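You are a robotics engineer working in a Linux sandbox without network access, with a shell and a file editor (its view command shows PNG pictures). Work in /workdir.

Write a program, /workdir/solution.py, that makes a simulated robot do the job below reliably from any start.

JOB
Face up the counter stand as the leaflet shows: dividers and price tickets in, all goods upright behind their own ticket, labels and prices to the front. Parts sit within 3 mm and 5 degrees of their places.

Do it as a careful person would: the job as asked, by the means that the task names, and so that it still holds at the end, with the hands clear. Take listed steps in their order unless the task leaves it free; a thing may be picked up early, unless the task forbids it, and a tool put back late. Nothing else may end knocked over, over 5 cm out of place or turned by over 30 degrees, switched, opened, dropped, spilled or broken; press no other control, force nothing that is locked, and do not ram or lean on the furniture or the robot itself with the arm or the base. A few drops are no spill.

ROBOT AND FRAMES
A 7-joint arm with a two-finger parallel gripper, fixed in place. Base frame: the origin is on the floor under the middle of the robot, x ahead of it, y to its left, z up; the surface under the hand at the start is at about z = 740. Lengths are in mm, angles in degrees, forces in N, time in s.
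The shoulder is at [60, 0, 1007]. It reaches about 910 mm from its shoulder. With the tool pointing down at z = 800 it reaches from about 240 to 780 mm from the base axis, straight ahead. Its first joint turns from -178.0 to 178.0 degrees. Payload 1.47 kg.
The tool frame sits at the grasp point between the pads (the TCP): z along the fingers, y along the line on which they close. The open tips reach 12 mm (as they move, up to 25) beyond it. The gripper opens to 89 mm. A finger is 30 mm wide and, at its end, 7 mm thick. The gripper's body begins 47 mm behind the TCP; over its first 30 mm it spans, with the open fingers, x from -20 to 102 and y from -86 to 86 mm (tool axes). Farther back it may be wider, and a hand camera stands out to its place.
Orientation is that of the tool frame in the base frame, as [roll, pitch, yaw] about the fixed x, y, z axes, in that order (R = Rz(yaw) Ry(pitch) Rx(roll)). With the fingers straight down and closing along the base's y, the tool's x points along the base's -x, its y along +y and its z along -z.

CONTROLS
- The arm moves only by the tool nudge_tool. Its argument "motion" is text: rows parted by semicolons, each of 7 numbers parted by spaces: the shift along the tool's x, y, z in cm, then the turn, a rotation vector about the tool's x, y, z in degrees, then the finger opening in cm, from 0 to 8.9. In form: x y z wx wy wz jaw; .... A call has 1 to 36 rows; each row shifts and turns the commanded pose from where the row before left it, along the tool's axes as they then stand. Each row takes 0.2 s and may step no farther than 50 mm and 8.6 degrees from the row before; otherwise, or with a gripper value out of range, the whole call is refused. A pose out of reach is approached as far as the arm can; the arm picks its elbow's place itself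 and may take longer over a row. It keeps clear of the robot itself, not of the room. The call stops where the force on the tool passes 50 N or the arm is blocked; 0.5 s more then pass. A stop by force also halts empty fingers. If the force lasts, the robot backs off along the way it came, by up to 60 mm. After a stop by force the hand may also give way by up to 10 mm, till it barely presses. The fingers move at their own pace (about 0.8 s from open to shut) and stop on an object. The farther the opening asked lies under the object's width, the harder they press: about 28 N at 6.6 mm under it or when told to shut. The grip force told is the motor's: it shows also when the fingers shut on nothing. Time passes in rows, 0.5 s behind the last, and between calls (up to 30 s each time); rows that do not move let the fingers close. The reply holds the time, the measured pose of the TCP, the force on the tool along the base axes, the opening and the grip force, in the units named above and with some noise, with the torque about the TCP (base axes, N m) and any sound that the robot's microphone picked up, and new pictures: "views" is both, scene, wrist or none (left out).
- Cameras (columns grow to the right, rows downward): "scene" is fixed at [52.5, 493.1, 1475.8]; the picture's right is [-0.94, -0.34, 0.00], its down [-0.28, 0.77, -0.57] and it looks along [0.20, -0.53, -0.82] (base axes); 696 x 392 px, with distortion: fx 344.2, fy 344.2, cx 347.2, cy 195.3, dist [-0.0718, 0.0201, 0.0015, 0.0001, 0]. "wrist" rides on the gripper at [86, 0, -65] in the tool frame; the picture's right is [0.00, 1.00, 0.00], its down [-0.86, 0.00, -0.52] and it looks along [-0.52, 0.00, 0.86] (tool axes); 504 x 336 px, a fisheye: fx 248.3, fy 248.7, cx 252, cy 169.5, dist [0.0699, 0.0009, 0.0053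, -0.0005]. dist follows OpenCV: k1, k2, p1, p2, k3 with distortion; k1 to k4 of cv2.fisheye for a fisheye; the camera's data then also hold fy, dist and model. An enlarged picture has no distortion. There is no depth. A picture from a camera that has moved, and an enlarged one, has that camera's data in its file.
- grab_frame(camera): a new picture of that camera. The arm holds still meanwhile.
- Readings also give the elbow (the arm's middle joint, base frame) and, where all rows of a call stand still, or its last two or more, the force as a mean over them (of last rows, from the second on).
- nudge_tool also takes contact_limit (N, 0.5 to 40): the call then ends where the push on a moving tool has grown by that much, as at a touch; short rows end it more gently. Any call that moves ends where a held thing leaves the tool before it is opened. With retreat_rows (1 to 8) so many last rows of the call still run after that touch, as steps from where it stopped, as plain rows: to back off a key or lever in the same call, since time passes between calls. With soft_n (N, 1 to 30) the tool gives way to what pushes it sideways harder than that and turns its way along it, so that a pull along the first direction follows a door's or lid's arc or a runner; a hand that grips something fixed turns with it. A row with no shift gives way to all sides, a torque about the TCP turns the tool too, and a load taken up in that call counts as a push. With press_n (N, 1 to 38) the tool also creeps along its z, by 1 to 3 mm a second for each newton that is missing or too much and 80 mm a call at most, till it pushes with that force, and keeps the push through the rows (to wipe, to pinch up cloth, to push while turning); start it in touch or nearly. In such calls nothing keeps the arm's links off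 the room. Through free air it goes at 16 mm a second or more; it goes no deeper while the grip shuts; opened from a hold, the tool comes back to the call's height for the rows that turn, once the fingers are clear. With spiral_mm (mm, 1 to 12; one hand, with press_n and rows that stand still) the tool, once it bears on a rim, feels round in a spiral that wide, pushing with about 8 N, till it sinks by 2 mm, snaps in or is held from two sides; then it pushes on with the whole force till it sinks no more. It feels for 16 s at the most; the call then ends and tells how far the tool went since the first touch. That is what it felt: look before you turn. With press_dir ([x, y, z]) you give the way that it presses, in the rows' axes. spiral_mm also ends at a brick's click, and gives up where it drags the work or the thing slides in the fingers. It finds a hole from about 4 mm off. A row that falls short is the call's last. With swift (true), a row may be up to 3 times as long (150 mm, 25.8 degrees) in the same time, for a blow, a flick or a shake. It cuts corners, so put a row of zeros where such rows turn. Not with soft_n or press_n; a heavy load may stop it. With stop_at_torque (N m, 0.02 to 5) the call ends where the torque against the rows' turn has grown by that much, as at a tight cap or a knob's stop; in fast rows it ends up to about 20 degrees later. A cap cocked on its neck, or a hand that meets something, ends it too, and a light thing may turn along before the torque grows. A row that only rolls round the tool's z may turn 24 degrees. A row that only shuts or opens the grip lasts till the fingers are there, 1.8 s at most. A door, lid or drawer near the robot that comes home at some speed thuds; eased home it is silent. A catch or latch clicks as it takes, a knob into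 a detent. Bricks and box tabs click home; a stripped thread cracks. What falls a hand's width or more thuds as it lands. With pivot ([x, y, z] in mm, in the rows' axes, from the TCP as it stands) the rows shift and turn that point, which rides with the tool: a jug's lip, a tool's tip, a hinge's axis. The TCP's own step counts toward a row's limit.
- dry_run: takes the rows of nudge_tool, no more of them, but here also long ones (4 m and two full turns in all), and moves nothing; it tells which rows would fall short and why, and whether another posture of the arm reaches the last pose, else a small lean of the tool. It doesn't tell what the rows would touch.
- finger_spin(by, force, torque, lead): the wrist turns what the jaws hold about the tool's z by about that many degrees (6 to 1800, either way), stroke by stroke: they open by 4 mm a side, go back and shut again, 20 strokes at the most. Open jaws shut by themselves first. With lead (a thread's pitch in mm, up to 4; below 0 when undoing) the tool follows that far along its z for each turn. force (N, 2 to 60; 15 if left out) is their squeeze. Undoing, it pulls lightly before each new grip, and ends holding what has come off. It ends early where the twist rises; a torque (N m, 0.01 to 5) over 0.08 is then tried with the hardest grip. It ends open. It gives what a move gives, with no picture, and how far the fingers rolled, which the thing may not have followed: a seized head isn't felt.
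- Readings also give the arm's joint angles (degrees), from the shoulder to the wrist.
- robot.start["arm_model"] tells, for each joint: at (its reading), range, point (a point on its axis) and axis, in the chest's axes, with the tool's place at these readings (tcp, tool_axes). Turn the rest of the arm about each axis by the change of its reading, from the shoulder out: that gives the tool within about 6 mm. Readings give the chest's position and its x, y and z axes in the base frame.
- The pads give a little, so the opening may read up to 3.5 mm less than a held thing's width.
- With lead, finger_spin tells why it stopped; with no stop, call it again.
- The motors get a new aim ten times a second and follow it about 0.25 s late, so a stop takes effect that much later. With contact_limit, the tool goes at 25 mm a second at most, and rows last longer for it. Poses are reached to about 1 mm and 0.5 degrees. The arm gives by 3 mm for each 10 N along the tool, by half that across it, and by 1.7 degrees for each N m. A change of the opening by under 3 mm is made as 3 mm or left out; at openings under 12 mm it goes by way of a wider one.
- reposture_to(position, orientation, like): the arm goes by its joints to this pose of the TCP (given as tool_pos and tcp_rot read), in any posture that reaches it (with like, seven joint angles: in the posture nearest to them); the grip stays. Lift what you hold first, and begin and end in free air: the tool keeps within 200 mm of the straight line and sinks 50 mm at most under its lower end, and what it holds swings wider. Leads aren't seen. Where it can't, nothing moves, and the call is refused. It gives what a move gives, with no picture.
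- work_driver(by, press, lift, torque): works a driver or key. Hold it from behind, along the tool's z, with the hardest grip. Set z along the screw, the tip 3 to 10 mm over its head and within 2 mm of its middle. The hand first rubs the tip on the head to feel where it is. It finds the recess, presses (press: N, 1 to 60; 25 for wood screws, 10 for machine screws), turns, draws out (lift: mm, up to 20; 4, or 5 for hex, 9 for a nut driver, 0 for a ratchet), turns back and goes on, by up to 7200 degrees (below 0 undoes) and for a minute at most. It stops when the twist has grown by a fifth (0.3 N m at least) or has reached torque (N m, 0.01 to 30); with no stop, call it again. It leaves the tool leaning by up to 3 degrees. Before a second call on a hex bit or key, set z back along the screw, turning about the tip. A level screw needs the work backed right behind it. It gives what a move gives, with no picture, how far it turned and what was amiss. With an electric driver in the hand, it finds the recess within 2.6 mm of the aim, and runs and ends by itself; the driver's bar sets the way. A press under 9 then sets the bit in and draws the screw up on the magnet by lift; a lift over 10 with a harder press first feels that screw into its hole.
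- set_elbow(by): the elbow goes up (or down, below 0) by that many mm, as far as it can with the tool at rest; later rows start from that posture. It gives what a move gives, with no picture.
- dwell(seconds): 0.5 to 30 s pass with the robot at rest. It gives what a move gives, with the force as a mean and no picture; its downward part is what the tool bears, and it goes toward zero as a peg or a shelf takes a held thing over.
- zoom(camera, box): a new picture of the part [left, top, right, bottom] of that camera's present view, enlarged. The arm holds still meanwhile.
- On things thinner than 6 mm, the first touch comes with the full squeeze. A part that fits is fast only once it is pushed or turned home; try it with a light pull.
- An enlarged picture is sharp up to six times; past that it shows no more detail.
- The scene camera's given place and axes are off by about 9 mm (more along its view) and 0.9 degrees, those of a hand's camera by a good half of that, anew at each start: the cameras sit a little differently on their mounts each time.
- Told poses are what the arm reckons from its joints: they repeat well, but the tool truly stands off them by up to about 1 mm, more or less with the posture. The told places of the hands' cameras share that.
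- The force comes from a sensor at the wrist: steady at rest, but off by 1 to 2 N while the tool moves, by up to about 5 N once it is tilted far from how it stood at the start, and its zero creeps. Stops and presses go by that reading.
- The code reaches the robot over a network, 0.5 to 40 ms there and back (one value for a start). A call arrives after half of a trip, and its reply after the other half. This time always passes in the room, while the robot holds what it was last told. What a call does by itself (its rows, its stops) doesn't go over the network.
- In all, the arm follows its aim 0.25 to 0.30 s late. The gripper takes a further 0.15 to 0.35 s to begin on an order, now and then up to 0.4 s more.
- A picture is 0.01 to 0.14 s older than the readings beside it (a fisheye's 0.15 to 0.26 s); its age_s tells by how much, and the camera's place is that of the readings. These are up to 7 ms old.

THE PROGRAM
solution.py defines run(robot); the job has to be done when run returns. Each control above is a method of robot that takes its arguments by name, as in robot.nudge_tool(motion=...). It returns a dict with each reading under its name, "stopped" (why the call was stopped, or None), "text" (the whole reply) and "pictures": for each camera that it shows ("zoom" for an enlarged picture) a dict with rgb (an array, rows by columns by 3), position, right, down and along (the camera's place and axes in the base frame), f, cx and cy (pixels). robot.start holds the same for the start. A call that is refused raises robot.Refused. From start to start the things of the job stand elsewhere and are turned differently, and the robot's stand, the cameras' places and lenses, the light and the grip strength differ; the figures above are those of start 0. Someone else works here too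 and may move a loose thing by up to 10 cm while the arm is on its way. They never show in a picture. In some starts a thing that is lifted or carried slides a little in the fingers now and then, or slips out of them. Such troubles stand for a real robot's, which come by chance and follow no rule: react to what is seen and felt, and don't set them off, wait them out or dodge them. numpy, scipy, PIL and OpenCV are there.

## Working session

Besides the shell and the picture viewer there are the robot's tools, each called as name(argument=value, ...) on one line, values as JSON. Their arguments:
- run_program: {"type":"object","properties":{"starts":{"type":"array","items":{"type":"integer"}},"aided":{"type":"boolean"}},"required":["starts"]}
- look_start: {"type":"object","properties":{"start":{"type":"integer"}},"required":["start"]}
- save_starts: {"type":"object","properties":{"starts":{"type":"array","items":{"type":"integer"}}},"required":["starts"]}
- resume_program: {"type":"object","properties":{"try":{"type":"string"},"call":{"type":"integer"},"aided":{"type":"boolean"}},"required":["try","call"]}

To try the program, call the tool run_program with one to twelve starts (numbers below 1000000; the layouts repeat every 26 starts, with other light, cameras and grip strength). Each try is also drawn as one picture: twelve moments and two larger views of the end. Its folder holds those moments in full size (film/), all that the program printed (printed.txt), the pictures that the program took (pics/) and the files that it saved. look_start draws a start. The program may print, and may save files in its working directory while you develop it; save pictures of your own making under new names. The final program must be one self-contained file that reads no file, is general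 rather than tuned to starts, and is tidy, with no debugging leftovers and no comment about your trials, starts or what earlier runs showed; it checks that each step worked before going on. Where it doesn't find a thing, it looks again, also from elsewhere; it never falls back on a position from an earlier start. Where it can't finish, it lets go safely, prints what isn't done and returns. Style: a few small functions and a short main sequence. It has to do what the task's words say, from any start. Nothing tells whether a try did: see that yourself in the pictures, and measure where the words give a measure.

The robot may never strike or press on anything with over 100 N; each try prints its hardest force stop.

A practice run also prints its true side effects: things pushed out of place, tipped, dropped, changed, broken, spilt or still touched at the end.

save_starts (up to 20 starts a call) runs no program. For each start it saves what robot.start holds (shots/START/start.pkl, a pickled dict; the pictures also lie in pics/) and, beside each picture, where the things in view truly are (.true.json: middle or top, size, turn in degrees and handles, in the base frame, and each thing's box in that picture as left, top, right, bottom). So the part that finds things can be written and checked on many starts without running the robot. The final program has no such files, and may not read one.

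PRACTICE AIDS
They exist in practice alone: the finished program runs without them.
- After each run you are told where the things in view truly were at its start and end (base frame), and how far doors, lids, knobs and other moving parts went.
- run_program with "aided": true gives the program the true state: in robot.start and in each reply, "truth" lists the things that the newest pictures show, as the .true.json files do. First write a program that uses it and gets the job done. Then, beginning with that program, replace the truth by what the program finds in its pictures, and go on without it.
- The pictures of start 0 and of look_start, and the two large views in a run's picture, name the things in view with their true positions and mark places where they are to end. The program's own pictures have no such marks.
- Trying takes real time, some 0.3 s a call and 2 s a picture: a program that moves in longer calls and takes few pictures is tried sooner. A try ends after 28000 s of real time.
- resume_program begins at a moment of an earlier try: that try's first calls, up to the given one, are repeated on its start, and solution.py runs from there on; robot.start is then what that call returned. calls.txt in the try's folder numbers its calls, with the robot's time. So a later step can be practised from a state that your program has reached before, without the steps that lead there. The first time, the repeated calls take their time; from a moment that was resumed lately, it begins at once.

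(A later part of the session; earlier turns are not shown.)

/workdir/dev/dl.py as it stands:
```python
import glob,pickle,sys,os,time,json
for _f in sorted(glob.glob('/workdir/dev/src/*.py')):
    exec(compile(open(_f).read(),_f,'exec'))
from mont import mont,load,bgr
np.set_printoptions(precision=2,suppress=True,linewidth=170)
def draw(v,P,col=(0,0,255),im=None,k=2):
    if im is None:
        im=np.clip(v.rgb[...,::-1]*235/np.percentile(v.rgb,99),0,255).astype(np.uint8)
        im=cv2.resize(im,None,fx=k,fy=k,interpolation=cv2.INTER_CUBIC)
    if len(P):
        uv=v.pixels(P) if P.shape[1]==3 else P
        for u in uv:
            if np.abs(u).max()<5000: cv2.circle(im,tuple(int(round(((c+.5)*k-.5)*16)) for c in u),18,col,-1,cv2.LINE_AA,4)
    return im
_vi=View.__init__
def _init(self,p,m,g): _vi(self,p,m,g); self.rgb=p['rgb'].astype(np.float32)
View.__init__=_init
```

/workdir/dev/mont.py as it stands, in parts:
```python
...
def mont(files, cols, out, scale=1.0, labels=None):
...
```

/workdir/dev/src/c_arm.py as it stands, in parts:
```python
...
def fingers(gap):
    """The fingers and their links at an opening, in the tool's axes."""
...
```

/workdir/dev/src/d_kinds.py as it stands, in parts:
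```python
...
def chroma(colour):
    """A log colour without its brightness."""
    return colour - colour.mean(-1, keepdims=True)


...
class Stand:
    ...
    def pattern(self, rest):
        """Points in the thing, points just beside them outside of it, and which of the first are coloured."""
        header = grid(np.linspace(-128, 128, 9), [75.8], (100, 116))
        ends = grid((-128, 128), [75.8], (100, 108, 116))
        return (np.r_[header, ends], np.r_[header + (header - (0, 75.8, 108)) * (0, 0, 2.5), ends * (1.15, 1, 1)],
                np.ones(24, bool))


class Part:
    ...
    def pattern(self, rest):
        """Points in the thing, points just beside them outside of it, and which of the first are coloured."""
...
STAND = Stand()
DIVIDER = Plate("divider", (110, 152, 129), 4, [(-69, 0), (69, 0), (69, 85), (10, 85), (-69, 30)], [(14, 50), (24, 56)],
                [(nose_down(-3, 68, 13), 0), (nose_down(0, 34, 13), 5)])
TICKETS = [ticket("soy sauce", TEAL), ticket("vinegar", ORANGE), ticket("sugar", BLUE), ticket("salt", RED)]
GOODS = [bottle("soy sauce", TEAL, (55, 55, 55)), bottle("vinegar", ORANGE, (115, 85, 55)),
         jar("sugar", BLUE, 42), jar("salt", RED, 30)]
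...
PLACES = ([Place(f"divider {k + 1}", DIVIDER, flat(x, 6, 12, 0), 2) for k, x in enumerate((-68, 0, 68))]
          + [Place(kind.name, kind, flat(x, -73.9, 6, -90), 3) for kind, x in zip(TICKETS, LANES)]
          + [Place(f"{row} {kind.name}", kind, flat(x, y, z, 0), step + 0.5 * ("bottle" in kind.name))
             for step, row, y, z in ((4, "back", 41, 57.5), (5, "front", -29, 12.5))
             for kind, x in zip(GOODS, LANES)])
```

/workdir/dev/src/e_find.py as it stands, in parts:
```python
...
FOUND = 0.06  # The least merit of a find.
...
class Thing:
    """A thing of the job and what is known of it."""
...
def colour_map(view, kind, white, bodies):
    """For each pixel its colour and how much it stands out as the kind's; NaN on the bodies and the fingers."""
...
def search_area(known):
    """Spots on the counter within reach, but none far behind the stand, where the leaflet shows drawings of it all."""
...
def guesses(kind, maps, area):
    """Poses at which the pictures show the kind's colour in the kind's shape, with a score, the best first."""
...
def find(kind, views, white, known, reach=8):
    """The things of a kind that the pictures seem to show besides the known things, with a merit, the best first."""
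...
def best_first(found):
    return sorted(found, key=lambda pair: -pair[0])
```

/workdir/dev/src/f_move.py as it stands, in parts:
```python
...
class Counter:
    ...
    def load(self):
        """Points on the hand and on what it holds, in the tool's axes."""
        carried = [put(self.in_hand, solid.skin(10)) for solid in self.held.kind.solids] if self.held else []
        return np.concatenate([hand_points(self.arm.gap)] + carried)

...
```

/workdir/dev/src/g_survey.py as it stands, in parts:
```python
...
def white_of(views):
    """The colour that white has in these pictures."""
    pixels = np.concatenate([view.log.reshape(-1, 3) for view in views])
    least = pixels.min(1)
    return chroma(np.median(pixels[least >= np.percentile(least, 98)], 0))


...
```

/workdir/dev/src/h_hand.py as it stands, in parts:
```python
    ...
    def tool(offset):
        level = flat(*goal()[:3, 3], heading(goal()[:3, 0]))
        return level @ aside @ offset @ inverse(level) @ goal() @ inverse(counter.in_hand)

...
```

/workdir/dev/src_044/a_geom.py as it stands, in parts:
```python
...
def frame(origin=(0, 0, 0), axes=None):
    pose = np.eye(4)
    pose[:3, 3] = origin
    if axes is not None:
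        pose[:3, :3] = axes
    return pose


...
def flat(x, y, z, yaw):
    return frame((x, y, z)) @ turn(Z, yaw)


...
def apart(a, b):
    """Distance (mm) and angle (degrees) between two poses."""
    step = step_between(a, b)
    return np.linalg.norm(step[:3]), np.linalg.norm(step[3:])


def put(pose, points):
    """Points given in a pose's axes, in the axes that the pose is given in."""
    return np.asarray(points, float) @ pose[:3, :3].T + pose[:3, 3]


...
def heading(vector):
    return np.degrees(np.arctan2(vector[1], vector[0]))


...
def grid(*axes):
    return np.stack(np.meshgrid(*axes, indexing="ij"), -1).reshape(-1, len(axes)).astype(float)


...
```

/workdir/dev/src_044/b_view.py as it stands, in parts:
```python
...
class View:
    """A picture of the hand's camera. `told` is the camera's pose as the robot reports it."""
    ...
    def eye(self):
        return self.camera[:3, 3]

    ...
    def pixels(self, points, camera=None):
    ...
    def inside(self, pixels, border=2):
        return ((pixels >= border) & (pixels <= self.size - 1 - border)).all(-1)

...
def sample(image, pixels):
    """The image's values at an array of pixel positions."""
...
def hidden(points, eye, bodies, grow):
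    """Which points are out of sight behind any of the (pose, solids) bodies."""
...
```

View /workdir/dev/a.png

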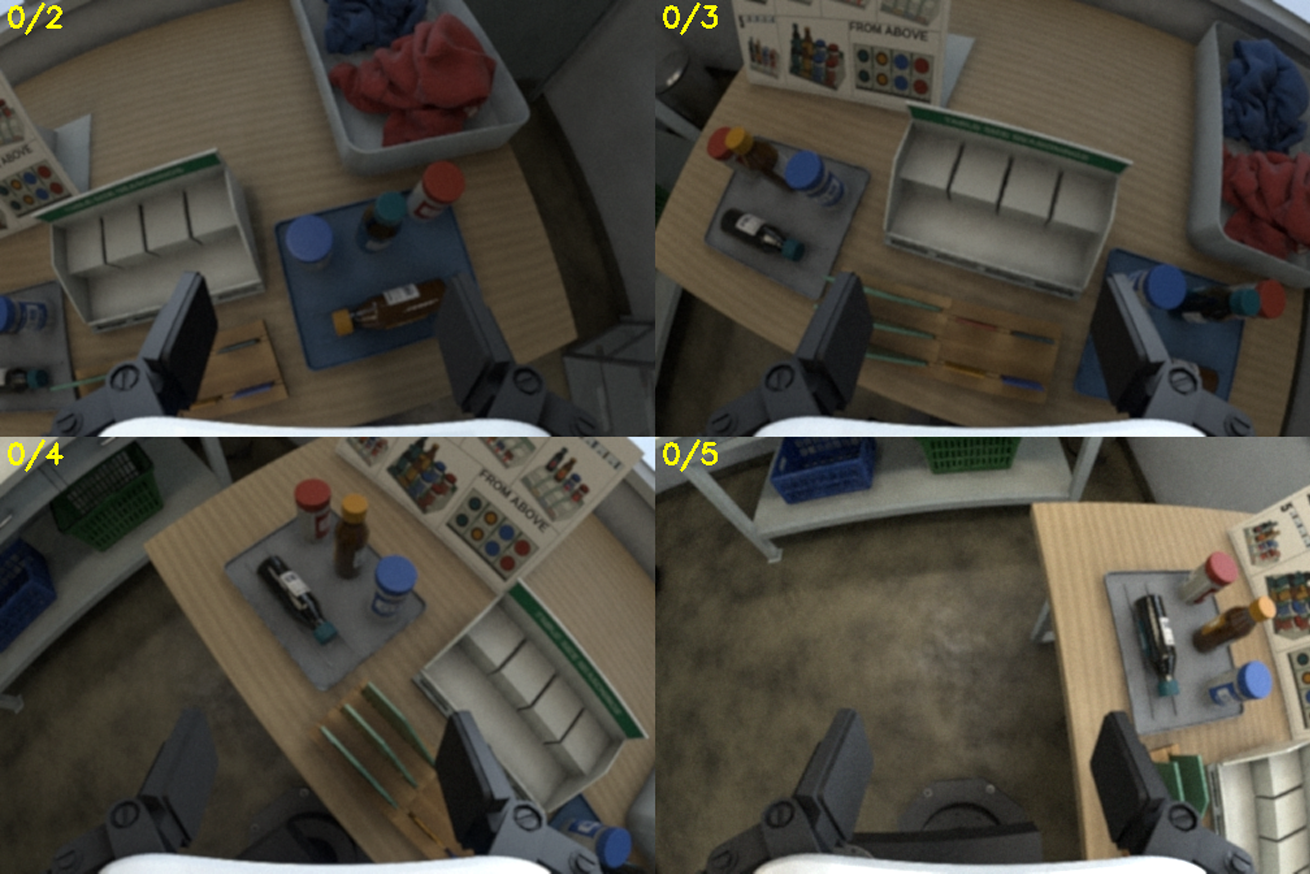

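```bash
cd /workdir/dev && export OMP_NUM_THREADS=1 OPENBLAS_NUM_THREADS=1 && cat > t_st.py <<'E'
from dl import *
L=load(49,0); V=[View(L[i],np.eye(4),89) for i in range(2,6)]
w=white_of(V); print('white',w)
T=[t for t in L[3]['truth'] if 'stand' in t['name']]; print(T[0]['centre'],T[0]['yaw'])
pose=flat(*T[0]['centre'][:2],740,T[0]['yaw'])
for v in V[:3]:
    inner,outer,col=STAND.pattern(frame())
    px=v.pixels(put(pose,inner)); c=sample(v.log,px); print('header chroma',np.median(chroma(c),0),'wanted',chroma(STAND.colour))
    px=v.pixels(put(pose,grid((-100,-34,34,100),(20,40,60),[54]))); print('white of stand',np.median(chroma(sample(v.log,px)),0))
    m=colour_map(v,STAND,w,[]); print(sample(m,v.pixels(put(pose,inner)))[:,3])
    print([(round(s,2),p[:2,3],round(heading(p[:3,0]))) for s,p in itertools.islice(guesses(STAND,[(v,m)],search_area([])),3)])
E
python t_st.py
```

```text
white [-0.05  0.    0.04]
[510.0, 126.0, 802.0] -88.0
header chroma [ 0.    0.05 -0.06] wanted [-0.56  0.49  0.07]
white of stand [ 0.04  0.02 -0.06]
[0.   0.   0.   0.5  0.   0.03 0.   0.01 0.   0.   0.   0.   0.   0.   0.   0.02 0.   0.91 0.   0.   0.   0.   0.09 0.91]
[]
header chroma [-0.07  0.15 -0.07] wanted [-0.56  0.49  0.07]
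white of stand [ 0.03  0.03 -0.06]
[0.   0.11 0.   0.89 0.   0.   0.   0.   0.   0.   0.   0.   0.   0.   0.   0.83 0.   0.   0.   0.02 0.11 0.   0.   0.  ]
[]
header chroma [-0.1   0.16 -0.06] wanted [-0.56  0.49  0.07]
white of stand [ 0.04  0.03 -0.07]
[0.92 0.05 0.25 0.02 0.02 0.   0.   0.   0.   0.   0.01 0.   0.   0.   0.96 0.   0.   0.   0.92 0.89 0.05 0.   0.   0.  ]
[(np.float64(0.11), array([659.75,  18.65]), 92), (np.float64(0.11), array([508.25,  13.35]), -88), (np.float64(0.11), array([651.75,  49.35]), 88)]
```

```bash
cd /workdir/dev && export OMP_NUM_THREADS=1 OPENBLAS_NUM_THREADS=1 && cat > t_st.py <<'E'
from dl import *
L=load(49,0); V=[View(L[i],np.eye(4),89) for i in range(2,6)]
w=white_of(V); print('white',w)
ims=[]
for i,v in enumerate(V[:3]):
    T=[t for t in L[2+i]['truth'] if 'stand' in t['name']]; print(T)
    pose=flat(*T[0]['centre'][:2],740,T[0]['yaw'])
    inner,outer,col=STAND.pattern(frame())
    ims.append(draw(v,put(pose,inner)))
    m=colour_map(v,STAND,w,[]); ims.append(cv2.resize(np.dstack([np.nan_to_num(m[...,3],nan=.2)*255]*3).astype(np.uint8),None,fx=2,fy=2))
mont(ims[:4],2,'a.png',0.8)
E
python t_st.py
```

```text
white [-0.05  0.    0.04]
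[{'name': 'counter stand', 'centre': [510.0, 126.0, 802.0], 'size': [280.0, 160.0, 125.0], 'yaw': -88.0, 'tilt': 0, 'foot_top_z': [740.0, 865.0]}]
[{'name': 'counter stand', 'centre': [510.0, 126.0, 802.0], 'size': [280.0, 160.0, 125.0], 'yaw': -88.0, 'tilt': 0, 'foot_top_z': [740.0, 865.0]}]
[{'name': 'counter stand', 'centre': [510.0, 126.0, 802.0], 'size': [280.0, 160.0, 125.0], 'yaw': -88.0, 'tilt': 0, 'foot_top_z': [740.0, 865.0]}]
```

View /workdir/dev/a.png

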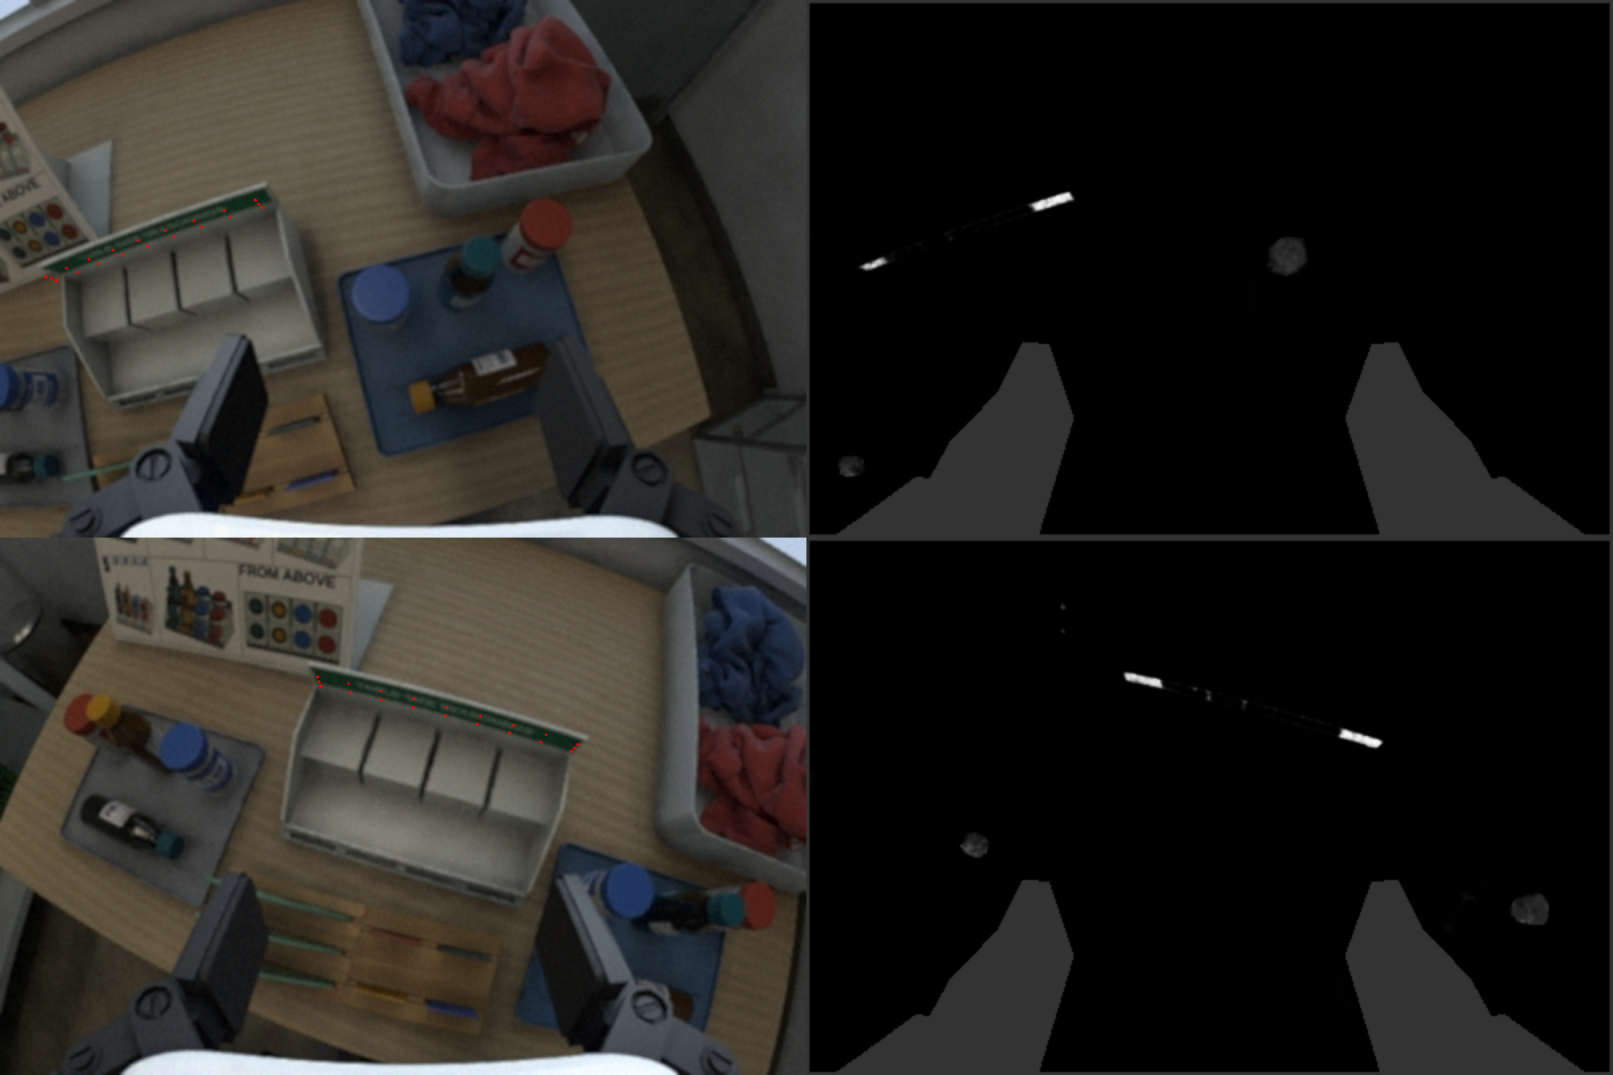

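```bash
cd /workdir/dev && export OMP_NUM_THREADS=1 OPENBLAS_NUM_THREADS=1 && ls ../runs | tr '\n' ' ' | cut -c1-3000; cat t_find.py; cat evf.py | head -40
```

```text
002_start1 004_start4 005_start4 006_start4 007_start4 008_start8 009_start8 010_start8 011_start2 011_start3 012_start20 012_start3 012_start7 013_start14 013_start2 013_start20 013_start21 013_start4 013_start7 014_start26 014_start27 014_start29 014_start31 014_start32 014_start35 014_start36 014_start37 015_start27 016_start27 017_start27 018_start27 019_start27 020_start27 021_start27 022_start27 023_start27 023_start30 024_start27 024_start30 024_start31 025_start30 026_start30 028_start30 029_start27 029_start30 030_start30 030_start31 030_start32 030_start33 031_start104 031_start105 031_start107 031_start112 032_start52 032_start53 032_start55 032_start60 032_start61 032_start62 034_start60 035_start2 036_start69 036_start73 036_start86 036_start87 038_start2 039_start2 039_start73 039_start78 039_start98 040_start2 041_start2 042_start110 042_start113 042_start2 042_start73 043_start1 043_start12 043_start4 043_start7 044_start1 044_start12 044_start4 044_start7 045_start2 045_start20 045_start23 045_start9 047_start13 047_start20 047_start202 047_start208 047_start216 047_start4 047_start52 047_start73 048_start202 048_start211 048_start213 048_start216 048_start218 048_start221 048_start223 048_start233 049_start0 049_start10 049_start3 
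from dl import *
import m4
KINDS=[(STAND,1)]+[(k,2) for k in GOODS[::-1]]+[(DIVIDER,3)]+[(k,1) for k in TICKETS]
SETS=[(13,s) for s in (14,2,4,21,7,20)]+[(14,s) for s in (26,27,29,31,32,35,36,37)]
def truths(L):
    T=[]
    for p in L:
        for t in p['truth'] or []:
            if not any(t['name']==u['name'] and np.linalg.norm(np.subtract(t['centre'],u['centre']))<10 for u in T): T.append(t)
    return T
def match(kind,T):
    w=kind.name.split(); return [t for t in T if all(x in t['name'] for x in w)]
def centre(th):
    P=np.concatenate([s.hull.points for s in th.kind.solids]); return put(th.pose,(P.min(0)+P.max(0))/2)
def true_thing(kind,t):
    P=np.concatenate([s.hull.points for s in kind.solids]); c=(P.min(0)+P.max(0))/2
    R=turn(Z,t['yaw']-90*('ticket' in kind.name))
    if t['tilt']>45: R=turn(Z,t['yaw'])@turn(X,90)
    return Thing(kind,frame(t['centre'])@R@frame(-c))
def data(r,s):
    L=load(r,s); f=f'/tmp/mount_{r}_{s}.npy'
    if 'mount' in L[0]: M=L[0]['mount']
    elif os.path.exists(f): M=np.load(f)
    else: M=m4.calib(L)[0]; np.save(f,M)
    W=lambda *tags,M=M:[View(p,M,89) for p in L if p['tag'] in tags]
    return W,truths(L),white_of(W('survey'))
def report(kind,n,V,T,white,known):
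    t0=time.time()
    alike = [thing.body for thing in known if unit(chroma(thing.kind.colour)) @ unit(chroma(kind.colour)) > 0.93]
    maps=[(v,colour_map(v,kind,white,alike)) for v in V]
    G=list(itertools.islice(guesses(kind,kind.rests[:1] if 'jar' in kind.name else kind.rests,maps),5+3*n)); t1=time.time(); s=''; best={}
    for sc,g in G:
        th=Thing(kind,g); sup=measure_resting(th,V,[k.body for k in known],8,read=False); tt=match(kind,T)
        d=[np.linalg.norm(centre(th)-t['centre']) for t in tt]; j=int(np.argmin(d))
        s+=f' {sc*100:.0f}/{sup*100:.0f}'+('' if th.upright else 'L')+(f'[{j}:{d[j]:.0f}]' if d[j]<20 else '')
        if d[j]<20 and sc*sup**2>best.get(j,(0,))[0]: best[j]=(sc*sup**2,th)
    known+=[b[1] for b in best.values()]
    print(f'{kind.name[:12]:12s} {t1-t0:.0f}+{time.time()-t1:.0f}s',s)
if __name__=='__main__':
  for r,s in SETS:
    W,T,white=data(r,s); print(s,white,end=' ')
    report(STAND,1,W('survey',M=np.eye(4)),T,white,[])
def _eval(T):
    S=next(t for t in T if 'stand' in t['name']); best=None
    for dy in np.arange(-.5,.51,.1):
        P=flat(*S['centre'][:2],740,S['yaw']+dy); rows=[]
        for pl in PLACES:
            C=np.concatenate([s.hull.points for s in pl.kind.solids]); g=put(P@pl.pose,(C.min(0)+C.max(0))/2)
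            ts=[t for t in T if all(x in t['name'] for x in pl.kind.name.split())]
            if not ts: rows.append((999,0,pl.name)); continue
            t=min(ts,key=lambda t:np.linalg.norm(g-t['centre'])); rows.append((np.linalg.norm(g-t['centre']),max(abs(wrap(t['yaw']-S['yaw']-dy)),t.get('tilt',0)),pl.name))
        c=sum(min(r[0],4)**2 for r in rows)
        if best is None or c<best[0]: best=c,rows
    rows=best[1]
    return f"EVAL worst {max(r[0] for r in rows):.1f} mm {max(r[1] for r in rows):.1f} deg; "+', '.join(f'{n} {d:.1f}/{a:.0f}' for d,a,n in rows if d>2.2 or a>3.5)
```

```bash
cd /workdir/dev && export OMP_NUM_THREADS=1 OPENBLAS_NUM_THREADS=1 && cat > mk_sv.py <<'E'
# collects the survey pictures of every logged full run into /tmp/sv/*.pkl
from dl import *
os.makedirs('/workdir/dev/sv',exist_ok=True); seen=set()
for d in sorted(glob.glob('/workdir/runs/0[3-9]*_start*/log.pkl'),reverse=True):
    run,start=d.split('/')[-2].split('_start'); 
    if start in seen: continue
    L=pickle.load(open(d,'rb'))
    if len(L)<14 or L[2].get('dist') is None or L[5].get('dist') is None or not L[2]['truth']: continue
    n=next((i for i,p in enumerate(L) if 'calls' in p),len(L))
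    seen.add(start); pickle.dump(L[:min(n,16)],open(f'/workdir/dev/sv/{start}.pkl','wb')); print(run,start,n,'mount' in L[0],end=' | ')
E
python mk_sv.py
cat > t_wh.py <<'E'
from dl import *
def sv(start):
    L=pickle.load(open(f'/workdir/dev/sv/{start}.pkl','rb'))
    for p in L:
        if 'jpg' in p: p['rgb']=cv2.imdecode(p.pop('jpg'),1)
    return L
STARTS=sorted(int(os.path.basename(f)[:-4]) for f in glob.glob('/workdir/dev/sv/*.pkl'))
def true_stand(L):
    t=next(t for p in L[2:] for t in p['truth'] or [] if 'stand' in t['name']); return flat(*t['centre'][:2],740,t['yaw'])
if __name__=='__main__':
  for s in STARTS:
    L=sv(s); V=[View(L[i],L[0].get('mount',np.eye(4)),89) for i in range(2,6)]; pose=true_stand(L)
    def col(P):
        out=[]
        for v in V:
            px=v.pixels(put(pose,P)); ok=v.inside(px)&~hidden(put(pose,P),v.eye,[(v.tool,fingers(89))],5); out.append(sample(v.log,px)[ok])
        return chroma(np.median(np.concatenate(out),0))
    top=col(grid((-102,-34,34,102),(20,40,60),[54])); hd=col(grid((-125,-120,120,125),[75.8],(104,108,112))); mid=col(grid(range(-80,81,5),[75.8],(102,108,114)))
    px=np.concatenate([v.log[:290].reshape(-1,3) for v in V]); least=px.min(1); w2=chroma(np.median(px[(least>=np.percentile(least,90))&(least<=np.percentile(least,98))],0))
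    print(f'{s:4d}','old',white_of(V)-top,'new',w2-top,'top',top,'hdr',hd-top,'mid',mid-top)
E
echo; python t_wh.py
```

```text
049 3 14 True | 049 10 14 True | 049 0 6 False | 048 233 14 True | 048 223 14 True | 048 221 14 True | 048 218 14 True | 048 216 14 True | 048 213 14 True | 048 211 14 True | 048 202 14 True | 045 9 14 True | 045 23 14 True | 045 2 14 True | 044 7 14 True | 044 4 14 True | 044 12 14 True | 044 1 14 True | 042 73 14 True | 042 113 14 True | 042 110 14 True | 039 98 14 True | 039 78 14 True | 036 87 14 True | 036 86 14 True | 036 69 14 True | 032 62 14 True | 032 61 14 True | 032 60 14 True | 032 55 14 True | 032 53 14 True | 032 52 14 True | 030 33 14 True | 030 32 14 True | 030 31 14 True | 030 30 14 True | 
   0 old [-0.09 -0.02  0.11] new [ 0.01 -0.01 -0.01] top [ 0.04  0.03 -0.07] hdr [-0.3  0.3  0. ] mid [-0.14  0.14  0.  ]
   1 old [-0.02 -0.01  0.02] new [ 0.04  0.   -0.04] top [ 0.02  0.03 -0.04] hdr [-0.39  0.33  0.05] mid [-0.16  0.16 -0.  ]
   2 old [ 0.01 -0.01  0.  ] new [ 0.1   0.01 -0.1 ] top [-0.04  0.02  0.02] hdr [-0.41  0.34  0.07] mid [-0.17  0.14  0.03]
   3 old [-0.02 -0.02  0.05] new [ 0.01 -0.01 -0.01] top [-0.    0.03 -0.03] hdr [-0.52  0.42  0.1 ] mid [-0.25  0.24  0.01]
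   4 old [-0.02 -0.01  0.03] new [ 0.03 -0.01 -0.02] top [ 0.02  0.04 -0.06] hdr [-0.44  0.37  0.07] mid [-0.22  0.2   0.02]
   7 old [-0.01 -0.    0.01] new [ 0.05  0.   -0.05] top [ 0.04  0.03 -0.07] hdr [-0.41  0.37  0.04] mid [-0.19  0.2  -0.01]
   9 old [-0.02 -0.    0.02] new [ 0.01  0.01 -0.02] top [ 0.03  0.02 -0.06] hdr [-0.48  0.41  0.06] mid [-0.19  0.19  0.  ]
  10 old [-0.02 -0.01  0.03] new [ 0.03  0.01 -0.04] top [ 0.04  0.02 -0.06] hdr [-0.46  0.39  0.07] mid [-0.23  0.21  0.01]
  12 old [-0.03 -0.01  0.05] new [ 0.02 -0.01 -0.  ] top [ 0.05  0.03 -0.08] hdr [-0.53  0.44  0.09] mid [-0.23  0.21  0.01]
  23 old [ 0.01 -0.01  0.  ] new [ 0.04  0.   -0.04] top [-0.01  0.05 -0.04] hdr [-0.42  0.35  0.07] mid [-0.17  0.17 -0.  ]
  30 old [-0.01 -0.    0.01] new [ 0.04  0.01 -0.05] top [-0.01  0.03 -0.02] hdr [-0.48  0.4   0.08] mid [-0.2   0.19  0.01]
  31 old [-0.02 -0.    0.03] new [ 0.02 -0.01 -0.01] top [ 0.02  0.01 -0.04] hdr [-0.47  0.39  0.08] mid [-0.23  0.21  0.02]
  32 old [-0.01 -0.01  0.02] new [ 0.08 -0.   -0.08] top [-0.05  0.04  0.  ] hdr [-0.48  0.38  0.1 ] mid [-0.28  0.23  0.05]
  33 old [-0.08 -0.03  0.11] new [ 0.02 -0.   -0.02] top [ 0.03  0.04 -0.07] hdr [-0.46  0.38  0.08] mid [-0.24  0.22  0.02]
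  52 old [-0.01 -0.01  0.02] new [ 0.04 -0.01 -0.04] top [ 0.03  0.04 -0.08] hdr [-0.42  0.37  0.06] mid [-0.17  0.17 -0.  ]
  53 old [-0.01 -0.01  0.02] new [ 0.06 -0.   -0.06] top [ 0.02  0.03 -0.05] hdr [-0.42  0.38  0.04] mid [-0.2   0.21 -0.01]
  55 old [-0.04 -0.01  0.05] new [ 0.02 -0.01 -0.01] top [ 0.03  0.03 -0.06] hdr [-0.55  0.43  0.12] mid [-0.26  0.24  0.02]
  60 old [ 0. -0.  0.] new [ 0.05 -0.   -0.05] top [-0.06  0.04  0.03] hdr [-0.44  0.36  0.08] mid [-0.19  0.19  0.  ]
  61 old [-0.02 -0.01  0.02] new [ 0.06  0.   -0.06] top [-0.01  0.04 -0.03] hdr [-0.44  0.36  0.08] mid [-0.21  0.2   0.02]
  62 old [-0.02 -0.01  0.03] new [ 0.04 -0.01 -0.03] top [ 0.06  0.03 -0.09] hdr [-0.47  0.41  0.06] mid [-0.23  0.22  0.01]
  69 old [-0.02 -0.01  0.02] new [ 0.05 -0.   -0.05] top [ 0.02  0.04 -0.06] hdr [-0.47  0.37  0.1 ] mid [-0.24  0.21  0.03]
  73 old [-0.04 -0.01  0.05] new [ 0.02 -0.01 -0.01] top [ 0.03  0.03 -0.06] hdr [-0.51  0.42  0.09] mid [-0.22  0.2   0.02]
  78 old [ 0.01 -0.   -0.  ] new [ 0.03  0.01 -0.04] top [ 0.04  0.01 -0.05] hdr [-0.41  0.36  0.05] mid [-0.17  0.19 -0.02]
  86 old [-0.01 -0.    0.01] new [ 0.04 -0.   -0.04] top [ 0.03  0.02 -0.05] hdr [-0.38  0.34  0.04] mid [-0.18  0.19 -0.01]
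  87 old [-0.   -0.02  0.02] new [ 0.06 -0.   -0.05] top [-0.08  0.04  0.04] hdr [-0.54  0.42  0.11] mid [-0.23  0.2   0.03]
  98 old [-0.   -0.01  0.01] new [ 0.04 -0.01 -0.03] top [ 0.09  0.03 -0.12] hdr [-0.36  0.34  0.02] mid [-0.15  0.17 -0.02]
 110 old [-0.02  0.    0.02] new [ 0.04 -0.   -0.04] top [ 0.01  0.03 -0.04] hdr [-0.51  0.42  0.08] mid [-0.24  0.22  0.01]
 113 old [-0.01 -0.01  0.02] new [ 0.06 -0.   -0.05] top [ 0.02  0.04 -0.05] hdr [-0.49  0.41  0.08] mid [-0.19  0.19  0.  ]
 202 old [ 0.   -0.01  0.  ] new [ 0.04  0.01 -0.04] top [ 0.01  0.02 -0.04] hdr [-0.4   0.34  0.05] mid [-0.21  0.2   0.01]
 211 old [-0.02 -0.    0.02] new [ 0.04 -0.   -0.04] top [ 0.01  0.02 -0.04] hdr [-0.46  0.39  0.07] mid [-0.25  0.23  0.02]
 213 old [ 0. -0. -0.] new [ 0.06  0.   -0.06] top [-0.07  0.04  0.03] hdr [-0.46  0.38  0.08] mid [-0.24  0.21  0.02]
 216 old [-0.01 -0.    0.02] new [ 0.02  0.01 -0.03] top [ 0.05  0.02 -0.07] hdr [-0.54  0.46  0.08] mid [-0.22  0.21  0.01]
 218 old [-0.01 -0.01  0.02] new [ 0.06 -0.   -0.06] top [ 0.03  0.02 -0.05] hdr [-0.45  0.39  0.07] mid [-0.21  0.21  0.  ]
 221 old [-0. -0.  0.] new [ 0.04 -0.01 -0.03] top [-0.02  0.03 -0.01] hdr [-0.5  0.4  0.1] mid [-0.25  0.22  0.03]
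 223 old [-0.01 -0.    0.01] new [ 0.06  0.01 -0.06] top [-0.01  0.03 -0.02] hdr [-0.46  0.39  0.07] mid [-0.23  0.22  0.01]
 233 old [-0.03 -0.01  0.04] new [ 0.02 -0.01 -0.02] top [ 0.01  0.02 -0.02] hdr [-0.53  0.42  0.11] mid [-0.23  0.21  0.02]
```

```bash
cd /workdir/dev && export OMP_NUM_THREADS=1 OPENBLAS_NUM_THREADS=1 && cp -r src src_049 && cat > t_st.py <<'E'
from t_wh import *
G=find.__globals__
def white2(views):
    pixels=np.concatenate([v.log[:-40].reshape(-1,3) for v in views]); least=pixels.min(1)
    return chroma(np.median(pixels[least>=np.percentile(least,95)],0))
mode=sys.argv[1]
if mode=='b': STAND.colour=np.log([60.,115,86])
for s in STARTS:
    L=sv(s); V=[View(L[i],np.eye(4),89) for i in range(2,6)]; pose=true_stand(L)
    w=white_of(V) if mode=='a' else white2(V)
    F=best_first(p for v in V for p in find(STAND,[v],w,[],18))
    print(s,w-white_of(V),' '.join(f'{m:.2f}'+('*' if apart(t.pose,pose)[0]<25 and apart(t.pose,pose)[1]<6 else '') for m,t in F[:6]),flush=True)
E
(python t_st.py a > /tmp/a.txt &  python t_st.py b > /tmp/b.txt; wait); paste /tmp/a.txt /tmp/b.txt | sed 's/\[[^]]*\]//' | column -t -s$'\t'
```

```text
bash: column: command not found
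```

```bash
paste -d'|' /tmp/a.txt /tmp/b.txt | sed 's/\[[^]]*\]//g' | awk -F'|' '{printf "%-45s %s\n",$1,$2}'
```

```text
0                                             0  0.35* 0.20* 0.19* 0.18* 0.16* 0.14
1  0.19* 0.13* 0.12 0.07* 0.06*               1  0.35* 0.32* 0.23* 0.22 0.14 0.10
2  0.19* 0.14 0.08 0.08* 0.07 0.07*           2  0.24* 0.18 0.14* 0.09* 0.08 0.08*
3  0.39* 0.31* 0.19* 0.18 0.15* 0.13          3  0.39* 0.33* 0.21* 0.19* 0.18* 0.14
4  0.28* 0.17* 0.16 0.14* 0.11* 0.07          4  0.35* 0.33* 0.29* 0.21 0.13 0.11
7  0.16* 0.16* 0.16* 0.08 0.07                7  0.36* 0.36* 0.32* 0.16 0.15* 0.14*
9  0.33* 0.30* 0.26* 0.20 0.19 0.18           9  0.34* 0.33* 0.32* 0.23 0.23* 0.22
10  0.25* 0.23* 0.19* 0.17* 0.14 0.11*        10  0.40* 0.35* 0.30* 0.23* 0.22 0.18*
12  0.31* 0.31* 0.21* 0.20 0.18 0.11          12  0.35* 0.34* 0.26* 0.20 0.20 0.19*
23  0.28* 0.15 0.14* 0.11* 0.07 0.07          23  0.32* 0.29* 0.15 0.14* 0.13* 0.10*
30  0.25* 0.18* 0.16 0.15* 0.13* 0.08         30  0.33* 0.31* 0.24* 0.20 0.14* 0.11
31  0.29* 0.29* 0.16 0.14* 0.12 0.10*         31  0.37* 0.34* 0.22* 0.19 0.16 0.14*
32  0.33* 0.33* 0.25* 0.22 0.18 0.18          32  0.31* 0.30* 0.30* 0.27* 0.21 0.20*
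33  0.14* 0.08                                33  0.41* 0.40* 0.35* 0.18 0.18* 0.17*
52  0.28* 0.17 0.12* 0.12* 0.09* 0.08         52  0.41* 0.37* 0.27* 0.25 0.14* 0.14*
53  0.25* 0.15* 0.15 0.14* 0.13* 0.07         53  0.39* 0.34* 0.26* 0.20 0.16* 0.16
55  0.36* 0.29* 0.20* 0.16 0.14 0.13*         55  0.40* 0.35* 0.24* 0.16 0.12 0.11
60  0.22* 0.19* 0.09* 0.09* 0.09 0.09         60  0.40* 0.34* 0.31* 0.19* 0.16* 0.16*
61  0.30* 0.26* 0.24* 0.21 0.20* 0.18         61  0.34* 0.34* 0.33* 0.26 0.25* 0.23
62  0.26* 0.23* 0.22* 0.12 0.11* 0.08*        62  0.35* 0.35* 0.35* 0.29* 0.24 0.21*
69  0.26* 0.23* 0.21* 0.15* 0.13 0.13         69  0.34* 0.33* 0.29* 0.22 0.20 0.16*
73  0.28* 0.24* 0.23 0.22* 0.20* 0.19*        73  0.36* 0.34* 0.32* 0.26 0.22 0.21*
78  0.27* 0.16 0.13* 0.12* 0.10* 0.08         78  0.41* 0.36* 0.33* 0.23 0.18* 0.17*
86  0.28* 0.12* 0.12* 0.11 0.11*              86  0.42* 0.36* 0.32* 0.17 0.15* 0.12
87  0.33* 0.29* 0.26* 0.21 0.20 0.19*         87  0.35* 0.30* 0.28* 0.27 0.21* 0.21*
98  0.18* 0.12 0.10* 0.06                     98  0.31* 0.24* 0.22* 0.16 0.15* 0.14*
110  0.28* 0.26* 0.20* 0.16 0.14 0.13*        110  0.35* 0.32* 0.29* 0.20* 0.18* 0.17
113  0.27* 0.24* 0.22* 0.17 0.16 0.14         113  0.35* 0.33* 0.30* 0.22 0.20 0.19
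202  0.26* 0.21* 0.12* 0.11* 0.11 0.10        202  0.37* 0.34* 0.24* 0.15* 0.15 0.13
211  0.24* 0.22* 0.21* 0.21* 0.20* 0.10       211  0.41* 0.32* 0.24* 0.18 0.18* 0.18
213  0.22* 0.22* 0.20* 0.15* 0.12* 0.10       213  0.35* 0.32* 0.23* 0.16 0.15* 0.14
216  0.38* 0.29* 0.28* 0.19 0.18* 0.11        216  0.41* 0.38* 0.37* 0.22 0.15* 0.15
218  0.30* 0.27* 0.23* 0.22 0.16* 0.15*       218  0.39* 0.36* 0.35* 0.25 0.22* 0.18*
221  0.35* 0.34* 0.26* 0.21 0.16* 0.16        221  0.40* 0.35* 0.28* 0.21 0.15* 0.10
223  0.25* 0.17* 0.17* 0.17* 0.12* 0.11       223  0.41* 0.38* 0.25* 0.19* 0.15 0.14*
233  0.39* 0.30* 0.28* 0.18 0.18* 0.17        233  0.40* 0.33* 0.31* 0.21* 0.20 0.20
```

```bash
cd /workdir/dev && export OMP_NUM_THREADS=1 OPENBLAS_NUM_THREADS=1 && cat > t_ad.py <<'E'
from t_wh import *
G=find.__globals__
def white2(views):
    pixels=np.concatenate([v.log[:-40].reshape(-1,3) for v in views]); least=pixels.min(1)
    return chroma(np.median(pixels[least>=np.percentile(least,95)],0))
def centre(th):
    P=np.concatenate([s.hull.points for s in th.kind.solids]); return put(th.pose,(P.min(0)+P.max(0))/2)
mode=sys.argv[1]
STAND.colour=np.log([60.,115,86])
for s in STARTS:
    L=sv(s)
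    if 'mount' not in L[0]: continue
    V=[View(p,L[0]['mount'],89) for p in L[2:14]]; wide,near,close=V[:4],V[4:9],V[9:]
    class C: pass
    c=C(); c.stand=Thing(STAND,L[0]['survey'][0][1]); c.things=[c.stand]
    P=put(c.stand.pose,grid((-102,-34,34,102),(20,35,50),[54]))
    top=chroma(np.median(np.concatenate([sample(v.log,v.pixels(P)) for v in near]),0))
    c.white={'a':white_of(wide),'b':top+(-0.012,-0.007,0.019),'c':white2(wide),'d':top}[mode]
    T=[]
    for p in L[2:14][::-1]:
        for t in p['truth'] or []:
            if not any(t['name']==u['name'] and np.linalg.norm(np.subtract(t['centre'],u['centre']))<10 for u in T): T.append(t)
    out=[]; margins=[]
    for kinds,views in ((GOODS[::-1]+[DIVIDER],wide+close),(TICKETS,near+close)):
        for kind in kinds:
            for _ in range(sum(p.kind is kind for p in PLACES)):
                F=find(kind,views,c.white,c.things); TT=[t for t in T if all(x in t['name'] for x in kind.name.split())]
                d=[min(np.linalg.norm(centre(th)-t['centre']) for t in TT) for m,th in F]
                if not F: out.append('MISS '+kind.name); continue
                if d[0]>9: out.append(f'WRONG {kind.name} {d[0]:.0f}')
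                else: margins.append((round(float(F[0][0]-max([FOUND]+[m for (m,_),x in zip(F,d) if x>25])),2),kind.name))
                c.things.append(F[0][1])
    print(s,out,sorted(margins)[:2],round(np.mean([m for m,_ in margins]),3),flush=True)
E
(timeout 570 python t_ad.py a > /tmp/a.txt &  timeout 570 python t_ad.py b > /tmp/b.txt; wait); paste -d'|' /tmp/a.txt /tmp/b.txt | tr -d "'()," | awk -F'|' '{printf "%-75s %s\n",$1,$2}'
```

```text
1 [] [0.1 soy sauce ticket 0.15 soy sauce bottle] 0.226                     1 [] [0.1 soy sauce ticket 0.15 soy sauce bottle] 0.225
2 [] [0.05 soy sauce bottle 0.07 soy sauce bottle] 0.178                    2 [] [0.04 soy sauce bottle 0.06 soy sauce ticket] 0.165
3 [] [0.08 salt jar 0.11 vinegar bottle] 0.228                              3 [] [0.08 salt jar 0.12 vinegar bottle] 0.242
4 [] [0.14 salt jar 0.15 soy sauce ticket] 0.279                            4 [] [0.14 salt jar 0.15 soy sauce ticket] 0.29
7 [] [0.07 soy sauce ticket 0.12 soy sauce bottle] 0.237                    7 [] [0.07 soy sauce ticket 0.12 soy sauce bottle] 0.237
9 [WRONG vinegar bottle 15] [0.09 salt jar 0.12 soy sauce bottle] 0.259     9 [WRONG vinegar bottle 15] [0.09 salt jar 0.12 soy sauce bottle] 0.261
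```

```bash
cd /workdir/dev && export OMP_NUM_THREADS=1 OPENBLAS_NUM_THREADS=1 && sed -i 's/^for s in STARTS:/for s in eval(sys.argv[2]):/' t_ad.py && (timeout 570 python t_ad.py a "[33,55,73,12,233]" > /tmp/a.txt &  timeout 570 python t_ad.py b "[33,55,73,12,233]" > /tmp/b.txt; wait); paste -d'|' /tmp/a.txt /tmp/b.txt | tr -d "'()," | awk -F'|' '{printf "%-75s %s\n",$1,$2}'
```

```text
Traceback (most recent call last):
  File "/workdir/dev/t_ad.py", line 15, in <module>
    c=C(); c.stand=Thing(STAND,L[0]['survey'][0][1]); c.things=[c.stand]
                               ~~~~^^^^^^^^^^
KeyError: 'survey'
Traceback (most recent call last):
  File "/workdir/dev/t_ad.py", line 15, in <module>
    c=C(); c.stand=Thing(STAND,L[0]['survey'][0][1]); c.things=[c.stand]
                               ~~~~^^^^^^^^^^
KeyError: 'survey'
```

```bash
cd /workdir/dev && export OMP_NUM_THREADS=1 OPENBLAS_NUM_THREADS=1 && sed -i "s/Thing(STAND,L\[0\]\['survey'\]\[0\]\[1\])/Thing(STAND,L[0]['survey'][0][1] if 'survey' in L[0] else true_stand(L))/" t_ad.py && (timeout 570 python t_ad.py a "[33,55,73,12,233]" > /tmp/a.txt &  timeout 570 python t_ad.py b "[33,55,73,12,233]" > /tmp/b.txt; wait); paste -d'|' /tmp/a.txt /tmp/b.txt | tr -d "'()," | awk -F'|' '{printf "%-75s %s\n",$1,$2}'
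```

```text
33 [] [0.07 soy sauce bottle 0.08 soy sauce ticket] 0.231                   33 [] [0.11 soy sauce bottle 0.12 soy sauce bottle] 0.294
55 [] [0.07 vinegar bottle 0.09 salt jar] 0.229                             55 [] [0.07 vinegar bottle 0.09 salt jar] 0.237
73 [] [0.01 soy sauce bottle 0.08 soy sauce bottle] 0.213                   73 [] [0.02 soy sauce bottle 0.08 soy sauce bottle] 0.215
12 [] [0.13 soy sauce ticket 0.14 soy sauce bottle] 0.245                   12 [] [0.13 soy sauce ticket 0.15 soy sauce bottle] 0.25
233 [] [0.09 soy sauce bottle 0.14 sugar ticket] 0.249                      233 [] [0.1 soy sauce bottle 0.14 sugar ticket] 0.255
```

```bash
cd /workdir && sed -n '165,200p' runs/049_start0/calls.txt | cut -c1-260
```

```text
165 242.1 s reposture_to
166 244.4 s reposture_to
167 247.2 s reposture_to
168 248.9 s reposture_to
169 250.3 s reposture_to
170 251.3 s nudge_tool
171 251.3 s zoom
172 253.3 s reposture_to
173 255.0 s reposture_to
174 257.6 s reposture_to
175 260.1 s reposture_to
176 261.0 s nudge_tool
177 261.1 s zoom
178 263.7 s reposture_to
179 266.0 s reposture_to
180 268.6 s reposture_to
181 270.7 s reposture_to
182 272.1 s reposture_to
183 273.5 s reposture_to
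184 274.4 s nudge_tool
185 274.4 s zoom
186 276.3 s reposture_to
187 278.8 s reposture_to
188 280.7 s reposture_to
189 283.7 s reposture_to
190 286.2 s reposture_to
191 289.2 s reposture_to
192 290.3 s reposture_to
193 291.9 s nudge_tool
194 293.5 s reposture_to
195 295.6 s reposture_to
196 296.6 s nudge_tool
197 296.6 s zoom
198 298.5 s reposture_to
199 299.5 s reposture_to
200 301.1 s nudge_tool
```

```bash
cd /workdir/dev && export OMP_NUM_THREADS=1 OPENBLAS_NUM_THREADS=1 && cat > t_x.py <<'E'
from dl import *
L=load(49,0)
for i in (32,33,34,35,36,37,38,53,57,60):
    v=View(L[i],np.eye(4),89); c=L[i].get('calls'); print(i,L[i]['call'],v.tool[:3,3],v.tool[:3,2],c and c[0]['joints'])
E
python t_x.py; sed -n 1,12p t_start.py
```

```text
32 161 [  30.72  338.71 1069.55] [-0.06  0.73 -0.68] None
33 171 [  46.19 -171.86  986.34] [-0.13  0.48 -0.87] [-84.  -34.8  -1.9 144.1  -6.2 100.3  -9.6]
34 177 [ 211.35   -0.63 1009.65] [-0.5  -0.   -0.87] None
35 185 [ -14.12 -169.78  980.34] [ 0.04  0.5  -0.87] None
36 197 [193.89 129.15 986.66] [-0.22 -0.22 -0.95] None
37 204 [193.76 129.55 987.52] [-0.22 -0.22 -0.95] None
38 211 [194.02 129.65 987.  ] [-0.22 -0.21 -0.95] None
53 318 [210.63  89.53 986.9 ] [-0.22 -0.22 -0.95] None
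57 348 [211.16  89.29 986.94] [-0.22 -0.22 -0.95] None
60 373 [191.68 104.21 955.91] [-0.46 -0.19 -0.87] None
from sim import *
import glob
S=sorted(int(f.split('/')[-2]) for f in glob.glob('/workdir/shots/*/start.pkl'))
for n in S:
    r=Fake(n); c=Counter(r); K=r.k
    above = K.shoulder * (1, 1, 0) + (TABLE + 330) * Z
    g=K.solve(hand_pose(above + 340 * toward(-15), -15, -47))[0][0]
    try: w=c.route(g)
    except Trouble as t: print(n,t); continue
    path=np.concatenate([np.linspace(a,b,30) for a,b in itertools.pairwise([r.j,*w])]); P=put_each(K.forward(path)[0],c.load())
    print(n,len(w),'low',P[...,2].min().round(),'far',np.hypot(P[...,0]-60,P[...,1]).max().round(),'elbow',K.elbow_room(path).min().round(),end=' | ')
```

```bash
cd /workdir && grep -l "refused" runs/0[34]*/printed.txt; grep -h "refused" runs/04[0-8]*/printed.txt | sort | uniq -c; cat runs/04[3-8]*/printed.txt | grep -v EVAL | sed 's/^[^:]*: //' | sed -E 's/(soy sauce|vinegar|sugar|salt) //' | sort | uniq -c | sort -rn | head -30
```

```text
runs/032_start52/printed.txt
runs/032_start60/printed.txt
runs/034_start60/printed.txt
runs/036_start73/printed.txt
runs/049_start0/printed.txt
     14 The stand is faced up.
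      5 no clear way
      4 the ticket met something on its way in
      3 the jar slipped out
      2 the jar met something on its way in
      2 [-15. -65.  -0. 167.  -0.  31.   0.] 5
      2 [-15. -65.   0. 167.   0.  31.   0.] 7
      1 the ticket slipped out
      1 the ticket slid too far in the fingers
      1 the ticket is not where it was
      1 the stand is not where it was
      1 the place is out of reach
      1 the jar slid too far in the fingers
      1 the jar is not seen under the hand
      1 the bottle slipped out
      1 the bottle is not where it was
      1 no grip takes the jar to its place
      1 divider 1, divider 2, divider 3, ticket, vinegar ticket, sugar ticket, salt ticket, back soy sauce bottle, back vinegar bottle, back sugar jar, back salt jar, front soy sauce bottle, front vinegar bottle, front sugar jar, front salt jar
      1 divider 1
      1 a move was stopped: stopped in row 4: the held thing left the tool; the commanded pose is now the measured one
      1 [-15. -65.  -0. 167.  -0.  31.  -0.] 8
      1 [-15. -65.   0. 167.  -0.  31.   1.] 7
      1 [-15. -65.   0. 167.  -0.  31.   0.] 8
      1 [-15. -65.   0. 167.  -0.  31.   0.] 5
```

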